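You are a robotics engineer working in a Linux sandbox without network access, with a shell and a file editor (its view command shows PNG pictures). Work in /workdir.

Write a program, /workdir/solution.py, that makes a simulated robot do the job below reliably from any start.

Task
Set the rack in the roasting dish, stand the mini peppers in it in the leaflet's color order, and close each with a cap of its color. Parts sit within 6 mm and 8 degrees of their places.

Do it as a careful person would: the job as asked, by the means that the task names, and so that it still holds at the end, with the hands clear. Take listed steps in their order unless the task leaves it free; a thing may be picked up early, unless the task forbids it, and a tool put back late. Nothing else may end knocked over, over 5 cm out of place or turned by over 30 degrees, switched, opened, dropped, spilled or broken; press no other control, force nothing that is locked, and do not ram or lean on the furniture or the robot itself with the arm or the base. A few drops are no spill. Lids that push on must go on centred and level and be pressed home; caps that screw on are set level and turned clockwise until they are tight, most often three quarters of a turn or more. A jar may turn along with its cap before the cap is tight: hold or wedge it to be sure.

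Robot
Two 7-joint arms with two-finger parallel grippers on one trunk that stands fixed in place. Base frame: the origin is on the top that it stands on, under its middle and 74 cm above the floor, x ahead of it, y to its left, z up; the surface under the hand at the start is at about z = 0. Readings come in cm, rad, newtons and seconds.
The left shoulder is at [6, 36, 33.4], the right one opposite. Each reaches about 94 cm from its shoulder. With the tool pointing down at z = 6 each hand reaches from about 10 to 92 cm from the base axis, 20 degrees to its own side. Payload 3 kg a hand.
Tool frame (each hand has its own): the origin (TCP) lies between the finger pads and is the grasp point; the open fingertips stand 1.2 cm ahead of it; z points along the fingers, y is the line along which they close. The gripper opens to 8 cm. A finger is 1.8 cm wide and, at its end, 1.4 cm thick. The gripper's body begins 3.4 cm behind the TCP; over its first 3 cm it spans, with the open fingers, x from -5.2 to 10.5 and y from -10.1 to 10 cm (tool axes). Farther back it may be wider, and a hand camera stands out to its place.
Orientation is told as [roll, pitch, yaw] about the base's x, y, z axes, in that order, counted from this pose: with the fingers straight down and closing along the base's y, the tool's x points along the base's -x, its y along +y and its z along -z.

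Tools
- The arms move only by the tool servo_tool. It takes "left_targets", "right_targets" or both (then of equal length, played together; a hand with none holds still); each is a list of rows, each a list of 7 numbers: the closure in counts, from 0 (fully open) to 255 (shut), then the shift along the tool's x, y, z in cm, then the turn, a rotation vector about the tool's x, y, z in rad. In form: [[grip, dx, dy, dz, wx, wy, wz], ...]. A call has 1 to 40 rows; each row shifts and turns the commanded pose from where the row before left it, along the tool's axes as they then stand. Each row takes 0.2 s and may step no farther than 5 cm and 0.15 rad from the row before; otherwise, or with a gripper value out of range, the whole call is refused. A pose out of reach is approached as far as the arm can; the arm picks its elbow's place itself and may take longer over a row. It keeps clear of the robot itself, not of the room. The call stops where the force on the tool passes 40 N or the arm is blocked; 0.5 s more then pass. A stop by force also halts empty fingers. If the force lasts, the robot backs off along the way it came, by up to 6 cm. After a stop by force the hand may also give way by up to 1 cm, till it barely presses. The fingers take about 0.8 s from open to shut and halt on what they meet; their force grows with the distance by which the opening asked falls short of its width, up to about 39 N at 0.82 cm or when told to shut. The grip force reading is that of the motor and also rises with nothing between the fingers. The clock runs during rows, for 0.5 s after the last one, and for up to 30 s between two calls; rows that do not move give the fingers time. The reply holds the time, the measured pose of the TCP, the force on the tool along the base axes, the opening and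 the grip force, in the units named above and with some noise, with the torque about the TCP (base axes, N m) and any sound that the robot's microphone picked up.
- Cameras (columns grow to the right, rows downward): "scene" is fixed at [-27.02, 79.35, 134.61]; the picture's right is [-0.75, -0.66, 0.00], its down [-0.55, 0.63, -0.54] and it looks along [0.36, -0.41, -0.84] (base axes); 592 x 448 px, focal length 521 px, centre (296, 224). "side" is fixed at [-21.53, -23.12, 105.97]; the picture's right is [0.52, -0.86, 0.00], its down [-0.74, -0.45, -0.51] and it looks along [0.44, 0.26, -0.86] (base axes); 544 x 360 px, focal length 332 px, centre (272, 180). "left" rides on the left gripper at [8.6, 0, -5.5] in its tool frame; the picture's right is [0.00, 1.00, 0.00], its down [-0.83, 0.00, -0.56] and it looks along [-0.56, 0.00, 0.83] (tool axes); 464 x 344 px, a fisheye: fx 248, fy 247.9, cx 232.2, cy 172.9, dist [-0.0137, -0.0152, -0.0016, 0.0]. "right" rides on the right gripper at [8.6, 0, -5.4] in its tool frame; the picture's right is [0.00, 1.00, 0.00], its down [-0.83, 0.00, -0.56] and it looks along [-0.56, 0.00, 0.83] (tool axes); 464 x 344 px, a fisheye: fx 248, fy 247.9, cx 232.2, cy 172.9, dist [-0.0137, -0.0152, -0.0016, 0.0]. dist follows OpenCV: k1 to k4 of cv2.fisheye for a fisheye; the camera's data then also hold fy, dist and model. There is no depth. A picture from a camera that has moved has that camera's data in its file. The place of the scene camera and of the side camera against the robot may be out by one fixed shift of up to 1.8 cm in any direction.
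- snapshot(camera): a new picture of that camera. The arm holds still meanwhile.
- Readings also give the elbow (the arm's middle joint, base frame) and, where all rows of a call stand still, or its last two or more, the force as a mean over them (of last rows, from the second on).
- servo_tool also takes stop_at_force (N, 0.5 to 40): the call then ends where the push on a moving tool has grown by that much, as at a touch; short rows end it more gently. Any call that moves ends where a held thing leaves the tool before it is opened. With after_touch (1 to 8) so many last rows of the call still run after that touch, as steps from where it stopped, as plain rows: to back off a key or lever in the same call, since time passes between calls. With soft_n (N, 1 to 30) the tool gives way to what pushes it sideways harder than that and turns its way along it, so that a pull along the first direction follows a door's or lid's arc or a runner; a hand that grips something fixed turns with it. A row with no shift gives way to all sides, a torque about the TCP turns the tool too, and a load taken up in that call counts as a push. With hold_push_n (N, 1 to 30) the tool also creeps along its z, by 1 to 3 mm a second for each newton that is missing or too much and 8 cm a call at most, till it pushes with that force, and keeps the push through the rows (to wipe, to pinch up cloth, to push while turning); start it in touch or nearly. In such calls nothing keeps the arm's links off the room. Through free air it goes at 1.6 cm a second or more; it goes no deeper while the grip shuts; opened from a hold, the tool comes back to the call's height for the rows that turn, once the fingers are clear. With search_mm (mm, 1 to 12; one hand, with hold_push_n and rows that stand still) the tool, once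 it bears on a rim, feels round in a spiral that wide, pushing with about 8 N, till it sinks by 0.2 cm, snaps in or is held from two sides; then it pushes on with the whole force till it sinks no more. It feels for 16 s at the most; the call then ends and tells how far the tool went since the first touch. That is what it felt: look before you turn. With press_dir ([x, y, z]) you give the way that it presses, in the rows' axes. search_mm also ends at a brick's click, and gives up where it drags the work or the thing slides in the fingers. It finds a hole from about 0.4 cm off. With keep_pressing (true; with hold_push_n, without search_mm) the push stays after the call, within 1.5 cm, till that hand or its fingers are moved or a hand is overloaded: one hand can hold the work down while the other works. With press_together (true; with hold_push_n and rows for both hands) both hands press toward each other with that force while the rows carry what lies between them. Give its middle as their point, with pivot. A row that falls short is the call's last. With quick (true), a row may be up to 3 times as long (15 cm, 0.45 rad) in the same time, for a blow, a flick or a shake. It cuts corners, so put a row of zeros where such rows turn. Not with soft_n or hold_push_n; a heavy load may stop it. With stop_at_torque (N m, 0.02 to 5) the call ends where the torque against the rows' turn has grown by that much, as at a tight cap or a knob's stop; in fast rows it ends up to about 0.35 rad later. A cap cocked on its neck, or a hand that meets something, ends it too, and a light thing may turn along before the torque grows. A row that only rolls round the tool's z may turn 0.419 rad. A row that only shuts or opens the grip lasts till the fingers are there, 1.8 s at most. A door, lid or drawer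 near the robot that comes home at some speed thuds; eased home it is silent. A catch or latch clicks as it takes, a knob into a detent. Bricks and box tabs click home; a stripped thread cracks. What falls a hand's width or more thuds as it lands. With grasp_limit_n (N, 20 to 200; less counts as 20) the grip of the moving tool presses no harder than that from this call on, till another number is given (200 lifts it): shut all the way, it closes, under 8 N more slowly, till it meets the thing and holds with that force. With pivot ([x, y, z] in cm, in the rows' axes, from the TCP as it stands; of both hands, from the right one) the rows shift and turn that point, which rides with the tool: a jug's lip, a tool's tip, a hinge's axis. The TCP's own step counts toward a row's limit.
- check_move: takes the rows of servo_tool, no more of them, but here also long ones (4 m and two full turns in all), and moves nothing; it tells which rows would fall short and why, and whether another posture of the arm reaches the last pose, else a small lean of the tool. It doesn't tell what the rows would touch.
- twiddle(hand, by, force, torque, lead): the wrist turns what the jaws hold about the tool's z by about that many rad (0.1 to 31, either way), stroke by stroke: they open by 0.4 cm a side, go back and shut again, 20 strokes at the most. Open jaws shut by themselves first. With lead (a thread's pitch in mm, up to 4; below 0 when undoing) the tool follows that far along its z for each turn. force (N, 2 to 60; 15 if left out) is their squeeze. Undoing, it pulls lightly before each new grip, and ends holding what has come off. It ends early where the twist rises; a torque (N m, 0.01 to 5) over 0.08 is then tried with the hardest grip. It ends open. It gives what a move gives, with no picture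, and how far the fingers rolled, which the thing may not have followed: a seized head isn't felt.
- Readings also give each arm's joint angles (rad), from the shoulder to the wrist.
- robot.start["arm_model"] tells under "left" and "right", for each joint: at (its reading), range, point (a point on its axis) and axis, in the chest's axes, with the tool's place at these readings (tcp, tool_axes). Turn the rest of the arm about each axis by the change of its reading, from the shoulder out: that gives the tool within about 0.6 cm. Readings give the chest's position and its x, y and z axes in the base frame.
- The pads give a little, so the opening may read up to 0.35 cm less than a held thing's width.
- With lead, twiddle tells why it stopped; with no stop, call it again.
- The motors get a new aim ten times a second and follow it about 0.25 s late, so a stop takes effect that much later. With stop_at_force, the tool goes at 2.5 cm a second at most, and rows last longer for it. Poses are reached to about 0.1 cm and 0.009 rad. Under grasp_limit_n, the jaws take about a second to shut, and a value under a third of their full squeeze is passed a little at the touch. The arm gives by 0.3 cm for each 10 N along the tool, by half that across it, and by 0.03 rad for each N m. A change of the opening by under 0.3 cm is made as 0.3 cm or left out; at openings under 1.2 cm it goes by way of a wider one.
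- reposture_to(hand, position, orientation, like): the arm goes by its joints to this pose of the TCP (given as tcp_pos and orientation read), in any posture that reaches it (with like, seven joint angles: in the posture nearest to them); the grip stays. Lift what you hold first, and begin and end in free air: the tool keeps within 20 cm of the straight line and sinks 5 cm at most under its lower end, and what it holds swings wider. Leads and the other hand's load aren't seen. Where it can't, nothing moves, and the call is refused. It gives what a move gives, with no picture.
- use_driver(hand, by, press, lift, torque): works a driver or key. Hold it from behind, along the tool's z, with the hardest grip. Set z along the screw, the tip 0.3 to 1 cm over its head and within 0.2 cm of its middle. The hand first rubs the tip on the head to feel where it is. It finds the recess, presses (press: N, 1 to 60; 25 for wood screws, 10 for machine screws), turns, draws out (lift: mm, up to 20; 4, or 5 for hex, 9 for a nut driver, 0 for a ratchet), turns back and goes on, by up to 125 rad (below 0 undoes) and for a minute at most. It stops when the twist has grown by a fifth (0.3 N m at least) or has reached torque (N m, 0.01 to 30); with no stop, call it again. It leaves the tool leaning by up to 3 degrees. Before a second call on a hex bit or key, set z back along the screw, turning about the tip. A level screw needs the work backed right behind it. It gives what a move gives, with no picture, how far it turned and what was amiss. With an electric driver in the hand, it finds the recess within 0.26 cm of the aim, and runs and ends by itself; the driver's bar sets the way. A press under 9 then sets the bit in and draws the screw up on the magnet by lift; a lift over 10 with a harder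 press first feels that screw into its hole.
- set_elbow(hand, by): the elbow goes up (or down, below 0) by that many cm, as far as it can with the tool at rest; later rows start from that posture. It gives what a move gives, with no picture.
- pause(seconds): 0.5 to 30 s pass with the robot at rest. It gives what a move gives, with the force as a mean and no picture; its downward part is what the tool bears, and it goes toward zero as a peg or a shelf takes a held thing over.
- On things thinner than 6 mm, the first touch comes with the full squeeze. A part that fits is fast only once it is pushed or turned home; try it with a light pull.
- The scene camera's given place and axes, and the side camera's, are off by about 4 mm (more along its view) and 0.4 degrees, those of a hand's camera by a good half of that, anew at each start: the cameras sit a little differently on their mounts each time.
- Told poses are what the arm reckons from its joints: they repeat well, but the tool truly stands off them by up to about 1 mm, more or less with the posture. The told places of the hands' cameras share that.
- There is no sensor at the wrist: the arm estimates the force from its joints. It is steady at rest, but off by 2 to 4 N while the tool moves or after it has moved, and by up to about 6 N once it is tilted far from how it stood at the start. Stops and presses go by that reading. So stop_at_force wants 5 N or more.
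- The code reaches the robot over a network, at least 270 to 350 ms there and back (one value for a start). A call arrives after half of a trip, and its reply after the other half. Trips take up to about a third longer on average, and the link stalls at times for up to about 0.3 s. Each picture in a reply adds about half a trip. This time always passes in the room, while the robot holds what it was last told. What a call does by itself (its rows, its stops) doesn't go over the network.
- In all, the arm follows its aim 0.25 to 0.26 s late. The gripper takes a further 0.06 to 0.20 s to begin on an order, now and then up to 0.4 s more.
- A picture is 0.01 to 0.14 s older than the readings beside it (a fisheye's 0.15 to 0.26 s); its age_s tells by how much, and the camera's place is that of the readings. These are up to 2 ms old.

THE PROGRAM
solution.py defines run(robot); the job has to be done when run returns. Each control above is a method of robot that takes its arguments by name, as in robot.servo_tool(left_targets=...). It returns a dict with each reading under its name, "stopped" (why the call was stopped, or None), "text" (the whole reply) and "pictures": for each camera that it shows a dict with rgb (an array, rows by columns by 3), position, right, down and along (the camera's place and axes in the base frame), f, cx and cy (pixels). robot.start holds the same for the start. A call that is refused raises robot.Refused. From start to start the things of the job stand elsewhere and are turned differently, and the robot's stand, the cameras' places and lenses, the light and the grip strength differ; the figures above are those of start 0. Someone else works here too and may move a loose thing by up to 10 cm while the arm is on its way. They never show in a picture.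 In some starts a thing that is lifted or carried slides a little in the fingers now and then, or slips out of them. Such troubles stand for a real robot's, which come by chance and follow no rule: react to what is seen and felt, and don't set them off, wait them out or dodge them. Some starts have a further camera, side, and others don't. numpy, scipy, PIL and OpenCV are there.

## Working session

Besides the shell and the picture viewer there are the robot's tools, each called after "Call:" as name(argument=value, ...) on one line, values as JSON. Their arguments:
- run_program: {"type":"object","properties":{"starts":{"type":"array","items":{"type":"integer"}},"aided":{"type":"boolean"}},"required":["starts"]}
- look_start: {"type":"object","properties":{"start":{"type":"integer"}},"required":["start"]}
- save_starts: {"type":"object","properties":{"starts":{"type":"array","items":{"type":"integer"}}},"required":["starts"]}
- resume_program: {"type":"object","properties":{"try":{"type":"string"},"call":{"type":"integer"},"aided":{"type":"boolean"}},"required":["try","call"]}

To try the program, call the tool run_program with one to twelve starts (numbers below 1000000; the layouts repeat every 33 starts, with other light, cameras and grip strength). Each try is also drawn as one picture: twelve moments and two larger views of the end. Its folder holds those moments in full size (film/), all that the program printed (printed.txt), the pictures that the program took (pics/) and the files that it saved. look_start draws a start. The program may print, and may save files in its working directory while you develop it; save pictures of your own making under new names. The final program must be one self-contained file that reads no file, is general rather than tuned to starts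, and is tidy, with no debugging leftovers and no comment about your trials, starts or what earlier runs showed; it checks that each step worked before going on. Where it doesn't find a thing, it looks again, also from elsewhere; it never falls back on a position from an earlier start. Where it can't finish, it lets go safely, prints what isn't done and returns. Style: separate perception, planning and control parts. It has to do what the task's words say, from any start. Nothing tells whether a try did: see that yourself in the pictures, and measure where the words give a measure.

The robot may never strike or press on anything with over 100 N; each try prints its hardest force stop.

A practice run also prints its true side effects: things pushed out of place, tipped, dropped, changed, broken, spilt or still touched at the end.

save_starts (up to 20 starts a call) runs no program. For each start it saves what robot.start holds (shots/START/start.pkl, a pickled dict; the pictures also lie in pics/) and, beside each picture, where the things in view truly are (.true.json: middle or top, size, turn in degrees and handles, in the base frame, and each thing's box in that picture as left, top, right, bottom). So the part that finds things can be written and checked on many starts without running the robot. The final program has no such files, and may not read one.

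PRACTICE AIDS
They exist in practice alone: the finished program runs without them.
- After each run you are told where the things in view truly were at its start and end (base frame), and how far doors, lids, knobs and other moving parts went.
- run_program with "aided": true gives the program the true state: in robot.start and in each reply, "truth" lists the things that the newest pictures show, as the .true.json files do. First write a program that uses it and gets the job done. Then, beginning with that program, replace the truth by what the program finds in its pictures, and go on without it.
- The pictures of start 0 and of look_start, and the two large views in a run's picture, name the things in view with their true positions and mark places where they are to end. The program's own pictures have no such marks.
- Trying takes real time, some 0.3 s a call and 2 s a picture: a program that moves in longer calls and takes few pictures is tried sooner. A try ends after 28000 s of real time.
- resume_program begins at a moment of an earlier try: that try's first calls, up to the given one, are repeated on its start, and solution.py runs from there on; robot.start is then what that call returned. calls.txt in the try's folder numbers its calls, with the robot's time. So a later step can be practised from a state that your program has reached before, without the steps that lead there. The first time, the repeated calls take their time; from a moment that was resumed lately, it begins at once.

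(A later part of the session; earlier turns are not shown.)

View /workdir/view/a.png

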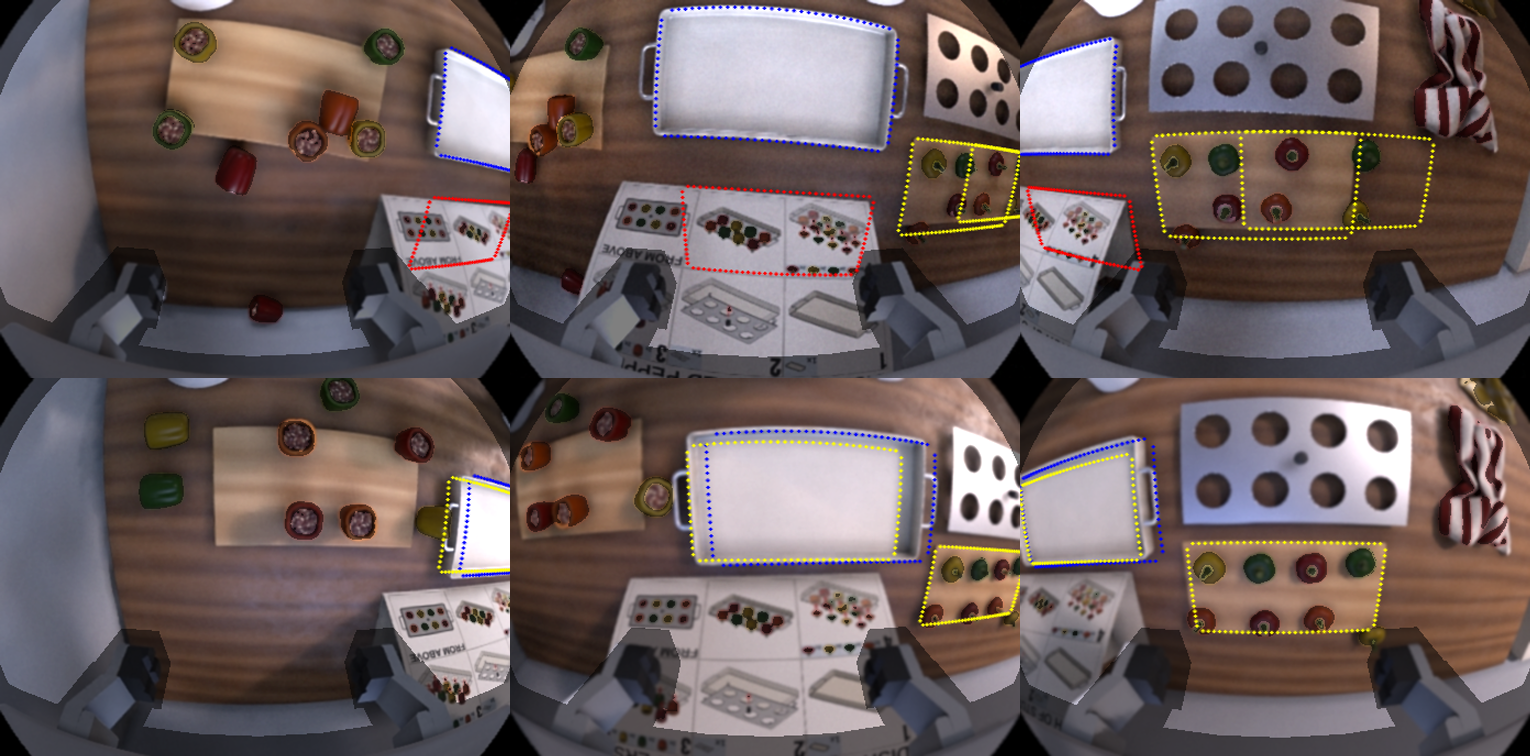

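```bash
cd /workdir; wc -l src/*; cat src/25_things.py
```

```text
   120 src/00_head.py
   174 src/10_model.py
   187 src/20_view.py
   215 src/25_things.py
   367 src/30_parts.py
   166 src/35_eyes.py
   139 src/40_arm.py
   125 src/45_solids.py
   159 src/50_plan.py
   318 src/60_transfer.py
    81 src/70_control.py
   479 src/80_job.py
  2530 total
# ----------------------------------------------------------------------------------------------
# Perception: dish, rack, boards, leaflet and walls
# ----------------------------------------------------------------------------------------------

ON_TABLE = springs((30, 30, 1e-3), (1e-4, 1e-4, 1.0))


@dataclass(frozen=True, eq=False)
class Outline:
    """Edges of a rigid thing. Each row has a point, the way along the edge and the way out."""
    edges: np.ndarray
    signal: str             # the map that is higher inside the edges, if any
    walled: bool = False    # whether walls go down from the edges and blur those that face the camera

    def at(self, T):
        """The edges' points and the ways along and out of them, for any array of poses."""
        along, out = (self.edges[:, column] @ np.swapaxes(T[..., :3, :3], -1, -2) for column in (1, 2))
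        return apply(T, self.edges[:, 0]), along, out


def side(start, end, out, spacing=1.0):
    start, end = np.array(start, float), np.array(end, float)
    points = np.linspace(start, end, int(np.linalg.norm(end - start) / spacing) + 1)
    return np.stack(np.broadcast_arrays(points, unit(end - start), np.array(out, float)), 1)


def rectangle(half, z, corner=1.0):
    x, y = half
    return np.concatenate([edge for s in (1, -1) for edge in (
        side((corner - x, s * y, z), (x - corner, s * y, z), (0, s, 0)),
        side((s * x, corner - y, z), (s * x, y - corner, z), (s, 0, 0)))])


def hole_edges():
    ring = circle(16)
    return np.concatenate([np.stack([(x, y, RACK_TOP) + HOLE_RADIUS * ring, np.cross(UP, ring), -ring], 1)
                           for x, y in HOLES])


def on_sheet(across, up):
    """Leaflet-frame points of the sheet, so far to the left of its middle and up from its foot."""
    return np.stack(np.broadcast_arrays(up * np.sin(SHEET_LEAN), across, up * np.cos(SHEET_LEAN)), -1)


def sheet_edges():
    half = SHEET_WIDTH / 2
    return np.concatenate([side(on_sheet(1 - half, 0), on_sheet(half - 1, 0), -on_sheet(0, 1))]
                          + [side(on_sheet(s * half, 1), on_sheet(s * half, 16), (0, s, 0)) for s in (1, -1)])


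DISH_EDGES = Outline(rectangle(DISH_HALF, DISH_RIM, 1.5), "pale", walled=True)
DISH_ENDS = Outline(np.concatenate([side((x, 0.6 * y, DISH_RIM), (x, y, DISH_RIM), (np.sign(x), 0, 0), spacing=0.25)
                                    for x, y in grid((-DISH_HALF[0], DISH_HALF[0]), (-8.0, 8.0))]), "pale")
RACK_EDGES = Outline(np.concatenate([rectangle(RACK_HALF, RACK_TOP), hole_edges()]), "pale")
RACK_EDGES_ANYWHERE, RACK_EDGES_IN_DISH = Outline(RACK_EDGES.edges, None), Outline(hole_edges(), None)
BOARD_EDGES = [Outline(rectangle(half, BOARD_TOP), "light", walled=True) for half in BOARD_HALVES]
SHEET_EDGES = Outline(sheet_edges(), "pale")
WALL_EDGES = Outline(np.concatenate([side((0, 2, 0), (0, 45, 0), (1, 0, 0)),
                                     side((-2, 0, 0), (-45, 0, 0), (0, -1, 0))]), "warm")


def outline_edges(outline, view, T, reach, covered):
    points, along, out = outline.at(T)
    sight = unit(points - view.eye)
    normals = unit(np.cross(along, sight))
    normals *= np.sign(dot(normals, out))[:, None]
    pixels = view.project(points[:, None] + normals[:, None] * np.array([-1, 0, 1])[:, None] * (reach + 0.2))
    free = ~lookup(covered, pixels, outside=1).any(-1) & (sight[:, 2] < -0.45) & ~view.screened(points)
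    if outline.walled:
        free &= dot(out, sight) * points[:, 2] > -0.15
    if free.sum() < 8:
        return None

    def contrast(spots):
        change = np.linalg.norm([falls(channel, spots) for channel in view.rgb], axis=0)
        level = lookup(view.rgb[1], spots).mean(-1, keepdims=True) + 10
        if outline.signal is None:
            return change / level
        return change / level * ramp(gaussian_filter1d(falls(view.maps[outline.signal], spots), 3.0), -0.02, 0.06)

    return find_edges(view, points[free], normals[free], reach, contrast)


def cover(view):
    """Where the gripper or something colourful hides what lies behind."""
    return view.blind | view.carried | view.crowded | (view.colours[DULL] < 0.5)


def gather_outline(outline, views, T, reach):
    found = [outline_edges(outline, view, T, reach, cover(view)) for view in views]
    return [edges for edges in found if edges is not None]


def refine_outline(outline, views, T, stiffness=ON_TABLE, reaches=(1.5, 1.0, 0.6, 0.4, 0.3)):
    return fit_pose(T, partial(gather_outline, outline, views), lambda _: T, stiffness, reaches)


def tally(outline, views, T, clarity=0.0):
    """At how many of the outline's points the pictures have an edge, and how many are in sight."""
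    found = gather_outline(outline, views, T, 0.6)
    return (sum(np.sum((np.abs(edges.offsets) < 0.3) & (edges.clarity > clarity)) for edges in found),
            sum(len(edges.points) for edges in found))


def support(outline, views, T):
    hits, in_sight = tally(outline, views, T)
    return hits / (in_sight + 15)


def contrasts(outline, view, spots, margin):
    """For each spot (x, y, yaw): the mean contrast across the outline's edges, at most 1."""
    coarse = replace(outline, edges=outline.edges[::3])
    signal = np.where(cover(view), np.nan, cv2.GaussianBlur(view.maps[outline.signal], (0, 0), 1.5))
    scores = []
    for chunk in np.array_split(spots, len(spots) // 2000 + 1):
        points, _, out = coarse.at(flat_pose(*chunk.T))
        inside, outside = (lookup(signal, view.project(points + way * margin * out), np.nan) for way in (-1, 1))
        scores.append(np.mean(np.nan_to_num(np.clip((inside - outside) / 0.4, -1, 1)), -1))
    return np.concatenate(scores)


def clear_of(taken, spots):
    """The spots at which a board, the dish or the rack would not overlap others at the poses taken."""
    for T in taken:
        inner = apply(flat_pose(*spots.T), grid((-12, 0, 12), (-5, 0, 5), [0]))
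        spots = spots[~within(T, BOARD_HALVES[1], inner).any(-1)]
    return spots


def locate(outline, views, spots):
    """The best pose on the table among and between the spots, and its support."""
    between = grid(np.arange(-1.5, 1.6, 0.75), np.arange(-1.5, 1.6, 0.75), np.radians(np.arange(-5, 5.1, 2.5)))
    found = []
    for view in views:
        middles = apply(flat_pose(*spots.T), [outline.edges[:, 0].mean(0)])[:, 0]
        near = spots[np.linalg.norm(view.project(middles) - view.centre, axis=1) < 0.7 * view.focal[0]]
        for spot in near[np.argsort(-contrasts(outline, view, near, 1.6))[:6]] if len(near) else ():
            spot = spot + between[np.argmax(contrasts(outline, view, spot + between, 0.7))]
            found.append(refine_outline(outline, views, flat_pose(*spot)))
    if not found:
        return None, 0.0
    spots = np.array([(*T[:2, 3], yaw_of(T)) for T in found])
    shares = np.array([support(outline, views, T) for T in found])
    best = np.argmax(shares + np.mean([contrasts(outline, view, spots, 0.7) for view in views], 0))
    return found[best], shares[best]


def find_corner(views):
    """Where the table's wood ends at the walls ahead and to the right."""
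    def best(spots, margins):
        return spots[np.argmax(sum(contrasts(WALL_EDGES, view, spots, margin) for view in views for margin in margins))]

    rough = best(grid(np.arange(56, 100, 2), np.arange(-90, -40, 2), [0]), (1.6, 4.0))
    between = np.arange(-3, 3.1, 0.25)
    return best(rough + grid(between, between, [0]), (0.4, 0.8, 1.6))[:2]


def dish_merit(views, dish):
    """The support of a pose of the dish, plus the contrast at its ends beside the handles."""
    spot = np.array([(*dish[:2, 3], yaw_of(dish))])
    return support(DISH_EDGES, views, dish) + np.mean([contrasts(DISH_ENDS, view, spot, 0.7) for view in views])


def best_lengthwise(views, dish):
    """The dish here or a handle's length along, as a handle and the floor's edge look much like its ends."""
    shifted = [refine_outline(DISH_EDGES, views, dish @ pose((shift, 0, 0)), reaches=(1.0, 0.6, 0.4, 0.3))
               for shift in (-2.6, 2.6)]
    return max([dish, *shifted], key=partial(dish_merit, views))


def read_order(view, leaflet):
    """The colour of each hole in the leaflet's drawing from above, or None if it isn't clear."""
    middles = grid(np.arange(-17, 17, 0.2), np.arange(2, 22, 0.2))
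    dots = HOLES * PLAN_SCALE * (-1, 1)
    gaps = np.vstack([dots + (1.2, 0), dots - (1.2, 0), dots * (1, 0)])
    ring = 0.4 * circle(8)[:, :2]

    def pixels(spots):
        return view.project(on_sheet(spots[..., 0], spots[..., 1]) @ leaflet[:3, :3].T + leaflet[:3, 3])

    vivid = (1 - view.colours[DULL]) * (1 - view.blind)
    in_dots = lookup(vivid, pixels(middles[:, None, None] + dots[:, None] + ring)).mean(-1)
    score = (in_dots.mean(1) + in_dots.min(1)) / 2 - lookup(vivid, pixels(middles[:, None] + gaps)).mean(1)
    if score.max() < 0.5:
        return None
    middle = middles[score > score.max() - 0.05].mean(0)
    u, v = (lookup(channel, pixels(middle + dots[:, None] + ring), order=1).mean(-1) for channel in view.chroma)
    by_hue = np.argsort(np.arctan2(v, u))
    if np.diff(np.arctan2(v, u)[by_hue])[1::2].min() < 0.1:
        return None
    return [COLOURS[rank // 2] for rank in np.argsort(by_hue)]


def calibrate(views, things):
    """Find how one camera sits on its mount, from views of things with (outline, pose) on the table."""
    poses, mount = [T for _, T in things], np.eye(4)
    stiffness = block_diag(springs((0.3, 0.3, 0.3), (0.005, 0.005, 0.005)), *[ON_TABLE] * len(things))
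    for reach in (1.0, 0.7, 0.5, 0.4, 0.3, 0.3):
        rows, found = [], []
        for slot, ((outline, _), T) in enumerate(zip(things, poses), 1):
            for edges in gather_outline(outline, views, T, reach):
                block = np.zeros((len(edges.points), len(things) + 1, 6))
                block[:, 0] = -edges.levers(edges.view.eye) @ np.kron(np.eye(2), edges.view.told[:3, :3])
                block[:, slot] = edges.levers(T[:3, 3])
                rows.append(block.reshape(len(block), -1))
                found.append(edges)
        pull = np.r_[difference(np.eye(4), mount), np.zeros(6 * len(things))]
        step = least_squares(np.vstack(rows), np.concatenate([e.offsets for e in found]),
                             np.concatenate([e.weights for e in found]), stiffness, pull, reach).reshape(-1, 6)
        mount, poses = nudged(mount, step[0]), [nudged(T, change) for T, change in zip(poses, step[1:])]
        for view in views:
            view.frame = view.told @ mount
    return mount, poses
```

```bash
cd /workdir; cat dev/survtest.py dev/surv.py dev/mksurv.py dev/ed.py; cat src/10_model.py
```

```text
from surv import *
from multiprocessing import Pool
def one(run):
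    d=D[run];w=d['world'];W=S.World();vs=views_of(d);S.find_furnishings(W,vs);out=[]
    def miss(a,b): return 99 if a is None else np.linalg.norm(a[:2,3]-b[:2,3])+10*abs(np.sin(S.yaw_of(a)-S.yaw_of(b)))
    for n in ('dish','rack','leaflet'):
        if miss(getattr(W,n),w[n])>1.5: out.append('%s %.1f'%(n,miss(getattr(W,n),w[n])))
    if np.abs(W.corner-w['corner']).max()>1.5: out.append('corner %s %s'%(W.corner,w['corner']))
    if len(W.boards)<2 or len(w['boards'])<2 or max(miss(a[1],b[1]) for a,b in zip(W.boards,w['boards']))>1.5: out.append('boards %s was %s'%([b[:2,3] for h,b in W.boards],[b[:2,3] for h,b in w['boards']]))
    sup=[S.support(o,vs,T) for o,T in [(S.DISH_EDGES,W.dish),(S.RACK_EDGES,W.rack),(S.SHEET_EDGES,W.leaflet)]+[(o,b) for o,(h,b) in zip(S.BOARD_EDGES,W.boards)] if T is not None]
    return run,out,sup,[(*b[:2,3],np.degrees(S.yaw_of(b))) for h,b in W.boards]
with Pool(2) as p: R=p.map(one,list(D))
for run,out,sup,b in R:
    if out: print(run,out,np.round(sup,2))
A=np.array([r[2] for r in R if len(r[2])==5]);print('support min',A.min(0),'5%',np.percentile(A,5,0),'median',np.median(A,0))
B=np.array([r[3] for r in R if len(r[3])==2]);print(B.min(0),B.max(0))
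from rp import *
import pickle,data
D=pickle.load(open('/tmp/surveys.pkl','rb'))
def views_of(d):
    arms={h:S.Arm(d['start'],h) for h in S.HANDS}
    out=[]
    for t,h,r in d['log'][:3]:
        st=r['state']
        q={k:np.array(st[k+'_joint angles']) for k in S.HANDS}
        v=S.View(r['pictures'][h],h,data.tool_of(st,h),st[h+'_finger_gap'],np.eye(4),S.screen_solids(arms,h,q))
        v.bgr=data.bgr(r['pictures'][h]);out.append(v)
    return out
if __name__=='__main__':
  for run in ('027_start35','016_start2','017_start5'):
    d=D[run];vs=views_of(d)
    y=d['world']['corner'][1]
    print(run,d['world']['corner'])
    for x in np.arange(54,80,1.0):
        sp=np.array([[x,y,0.]])
        T=S.flat_pose(x,y,0)
        print(x,[ [round(float(S.contrasts(S.WALL_EDGES,v,sp,m)[0]),2) for v in vs] for m in (0.7,1.6,5)],S.tally(S.WALL_EDGES,vs,T))
import glob,pickle,sys
sys.path.insert(0,'/workdir/dev')
out={}
for f in sorted(glob.glob('/workdir/runs/*/log.pkl')):
    run=f.split('/')[-2]
    if int(run[:3])<13: continue
    D=pickle.load(open(f,'rb'))
    if 'worlds' not in D or not D['worlds']: continue
    out[run]=dict(start={k:v for k,v in D['start'].items() if k!='pictures'},log=D['log'][:4],world=D['worlds'][min(D['worlds'])])
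out={r:out[r] for r in {r.split('start')[1]:r for r in out}.values()}
pickle.dump(out,open('/tmp/surveys.pkl','wb'));print(len(out))
def sub(f,a,b,n=1):
    f='/workdir/'+f;s=open(f).read(); assert s.count(a)>=1,(f,a); open(f,'w').write(s.replace(a,b) if n==0 else s.replace(a,b,n))
def between(f,a,b,new):
    """replace from the start of a up to (not including) b"""
    f='/workdir/'+f;s=open(f).read();i=s.index(a);j=s.index(b,i) if b else len(s);open(f,'w').write(s[:i]+new+s[j:])
# ----------------------------------------------------------------------------------------------
# The things of the job
# ----------------------------------------------------------------------------------------------

COLOURS = ("red", "orange", "yellow", "green")

DISH_HALF, DISH_RIM, DISH_FLOOR, DISH_WALL = (17.25, 9.5), 3.4, 0.4, 0.3
RACK_HALF, RACK_TOP = (16.65, 8.9), 2.4
KNOB_RADIUS, KNOB_TOP = 0.87, 5.0
HOLES, HOLE_RADIUS = grid((4.3, -4.3), (12.0, 4.0, -4.0, -12.0))[:, ::-1], 2.55
BOARD_HALVES, BOARD_TOP = ((16.4, 8.95), (15.85, 8.0)), 1.0
SHEET_WIDTH, SHEET_HEIGHT, SHEET_LEAN, SHEET_FOOT = 42.0, 29.7, np.radians(25), 20.0
PLAN_SCALE = (0.304, 0.318)     # of the leaflet's drawing of the rack from above


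@dataclass(frozen=True, eq=False)
class Shape:
    """A kind of part. Its origin is the middle of its bottom, and its z points to its top."""
    name: str
    middle: float           # height of its middle
    profile: tuple = ()     # (height, radius) of the coloured skin, which has four lobes
    rests: tuple = (0.0,)   # tilts at which it lies still


RACK = Shape("rack", RACK_TOP)
PEPPER = Shape("pepper", 2.9, ((0.0, 1.25), (0.35, 1.74), (1.1, 2.07), (2.4, 2.36), (4.2, 2.55), (5.6, 2.5)),
               rests=(0.0, np.radians(85), np.pi))
CAP = Shape("cap", 1.2, ((0.7, 2.39), (1.2, 2.37), (1.67, 2.11), (2.03, 1.42)),
            rests=(0.0, np.radians(27), np.radians(130)))
PLUG, CALYX, STEM = ((0.0, 1.35), (0.7, 1.65)), ((1.9, 1.0),), ((2.2, 0.5), (3.9, 0.8))
PEPPER_HEIGHT, LOBES = 5.6, 0.028
MOUTH = ((PEPPER_HEIGHT, 1.94),)


@dataclass(eq=False)
class Part:
    shape: Shape
    colour: str
    pose: np.ndarray
    views: list = field(default_factory=list)   # the latest pictures that show it at this pose
    score: float = 0.0                          # how well it matched them, up to 1
    proven: bool = False                        # seen well from two places, or held
    tint: float = 0.0                           # the evidence that it is orange rather than red

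    @property
    def centre(self):
        return self.pose[:3, 3] + self.shape.middle * self.pose[:3, 2]

    @property
    def oddness(self):
        """From 0 at a tilt at which the part lies still to 1 at one at which it needs a prop."""
        return np.clip(np.abs(np.array(self.shape.rests) - tilt_of(self.pose)).min() / 0.3 - 0.5, 0, 1)

    @property
    def credit(self):
        return self.score - 0.15 * self.oddness

    def become(self, other):
        vars(self).update(vars(other))

    def add_tint(self, tint):
        self.tint += tint
        if self.colour in ("red", "orange"):
            self.colour = "orange" if self.tint > 0 else "red"

    def __str__(self):
        return f"{self.colour} {self.shape.name}"


def atop(pepper):
    """The pose of a cap that closes an upright pepper."""
    mouth = apply(pepper.pose, [(0, 0, PEPPER_HEIGHT)])[0]
    return flat_pose(*mouth[:2], yaw_of(pepper.pose), DISH_FLOOR + PEPPER_HEIGHT - PLUG[1][0])


@dataclass
class World:
    """What is known of the table. Dish, rack and boards have their x along their long side."""
    corner: np.ndarray = field(default_factory=lambda: np.array([66.0, -51.0]))
    leaflet: np.ndarray = None
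    order: list = None                              # the colour of each hole
    dish: np.ndarray = None
    rack: np.ndarray = None                         # None while it is carried
    boards: list = field(default_factory=list)      # (half sizes, pose)
    parts: list = field(default_factory=list)       # the peppers and caps that are not being carried
    doubts: set = field(default_factory=set)        # "dish" or "rack", if it may have been moved

    def without(self, part):
        return replace(self, rack=None if part.shape is RACK else self.rack,
                       parts=[other for other in self.parts if other is not part])

    def rack_part(self):
        return Part(RACK, "steel", self.rack)

    def rack_seated(self):
        if self.rack is None:
            return False
        miss = to_local(self.dish, self.rack[:3, 3]) - DISH_FLOOR * UP
        return np.all(np.abs(miss) < (0.9, 0.9, 0.3)) and tilt_of(self.rack) < 0.02

    def in_dish(self, part):
        return within(self.dish, DISH_HALF, part.centre)

    def in_a_hole(self, part):
        """Whether the part is a pepper that stands on the dish's floor in one of the rack's holes."""
        return (part.shape is PEPPER and self.rack_seated() and tilt_of(part.pose) < 0.25
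                and part.pose[2, 3] < DISH_FLOOR + 1.0
                and np.linalg.norm(to_local(self.rack, part.centre)[:2] - HOLES, axis=1).min() < 1.2)

    def is_capped(self, part):
        return part.shape is PEPPER and any(
            cap.shape is CAP and np.linalg.norm(to_local(part.pose, cap.centre) - (PEPPER_HEIGHT + 0.5) * UP) < 2.0
            for cap in self.parts)

    def pepper_under(self, part):
        """If the part is a cap that sits on a pepper in a hole, be it cocked: that pepper."""
        if part.shape is CAP and tilt_of(part.pose) < 0.6:
            for pepper in filter(self.in_a_hole, self.parts):
                if np.linalg.norm(to_local(atop(pepper), part.centre) - CAP.middle * UP) < 1.5:
                    return pepper
        return None

    def seat(self, shape, hole):
        """Where the pepper of a hole belongs, or its cap."""
        if shape is PEPPER:
            return flat_pose(*apply(self.rack, [(*HOLES[hole], 0)])[0, :2], yaw_of(self.rack), DISH_FLOOR)
        return atop(self.seated(PEPPER, hole))

    def aim(self, shape, hole):
        """A seat, shifted within its play so that the offsets of rack, pepper and cap don't add up."""
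        seat = self.seat(shape, hole)
        shifts = apply(self.dish, np.c_[HOLES, np.zeros(len(HOLES))]) - seat[:3, 3] * (1, 1, 0)
        shift = 0.5 * min(shifts, key=np.linalg.norm)
        return pose(shift * min(1.0, 0.15 / (np.linalg.norm(shift) + 1e-9))) @ seat

    def seated(self, shape, hole):
        """The part that sits as it should at a hole, or None."""
        if not self.rack_seated() or (shape is CAP and not self.seated(PEPPER, hole)):
            return None
        seat = self.seat(shape, hole)
        for part in self.parts:
            miss = part.centre - apply(seat, [(0, 0, shape.middle)])[0]
            if (part.shape is shape and part.colour == self.order[hole] and np.linalg.norm(miss[:2]) < 0.9
                    and abs(miss[2]) < 0.5 and tilt_of(part.pose) < np.radians(8)):
                return part
        return None

    def open_holes(self, shape):
        return [hole for hole in range(len(HOLES)) if not self.seated(shape, hole)]

    def loose(self, shape):
        """The parts of a shape that have yet to be placed: of each colour the likeliest two in all."""
        placed = [self.seated(shape, hole) for hole in range(len(HOLES))]
        loose = []
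        for colour in COLOURS:
            alike = [part for part in self.parts if part.shape is shape and part.colour == colour]
            alike.sort(key=lambda part: (part not in placed, not part.proven, -part.score))
            loose += [part for part in alike[:self.order.count(colour)] if part not in placed]
        return loose

    def missing(self, shape):
        return len(self.open_holes(shape)) - sum(part.proven for part in self.loose(shape))

    def next_shape(self):
        if not self.rack_seated():
            return RACK
        return PEPPER if self.open_holes(PEPPER) else CAP

    def undone(self):
        if self.order is None:
            return ["the rack", "all peppers", "all caps"]
        return ["the rack"] * (not self.rack_seated()) + [
            f"{self.order[hole]} {shape.name} {hole + 1}" for shape in (PEPPER, CAP) for hole in self.open_holes(shape)]
```

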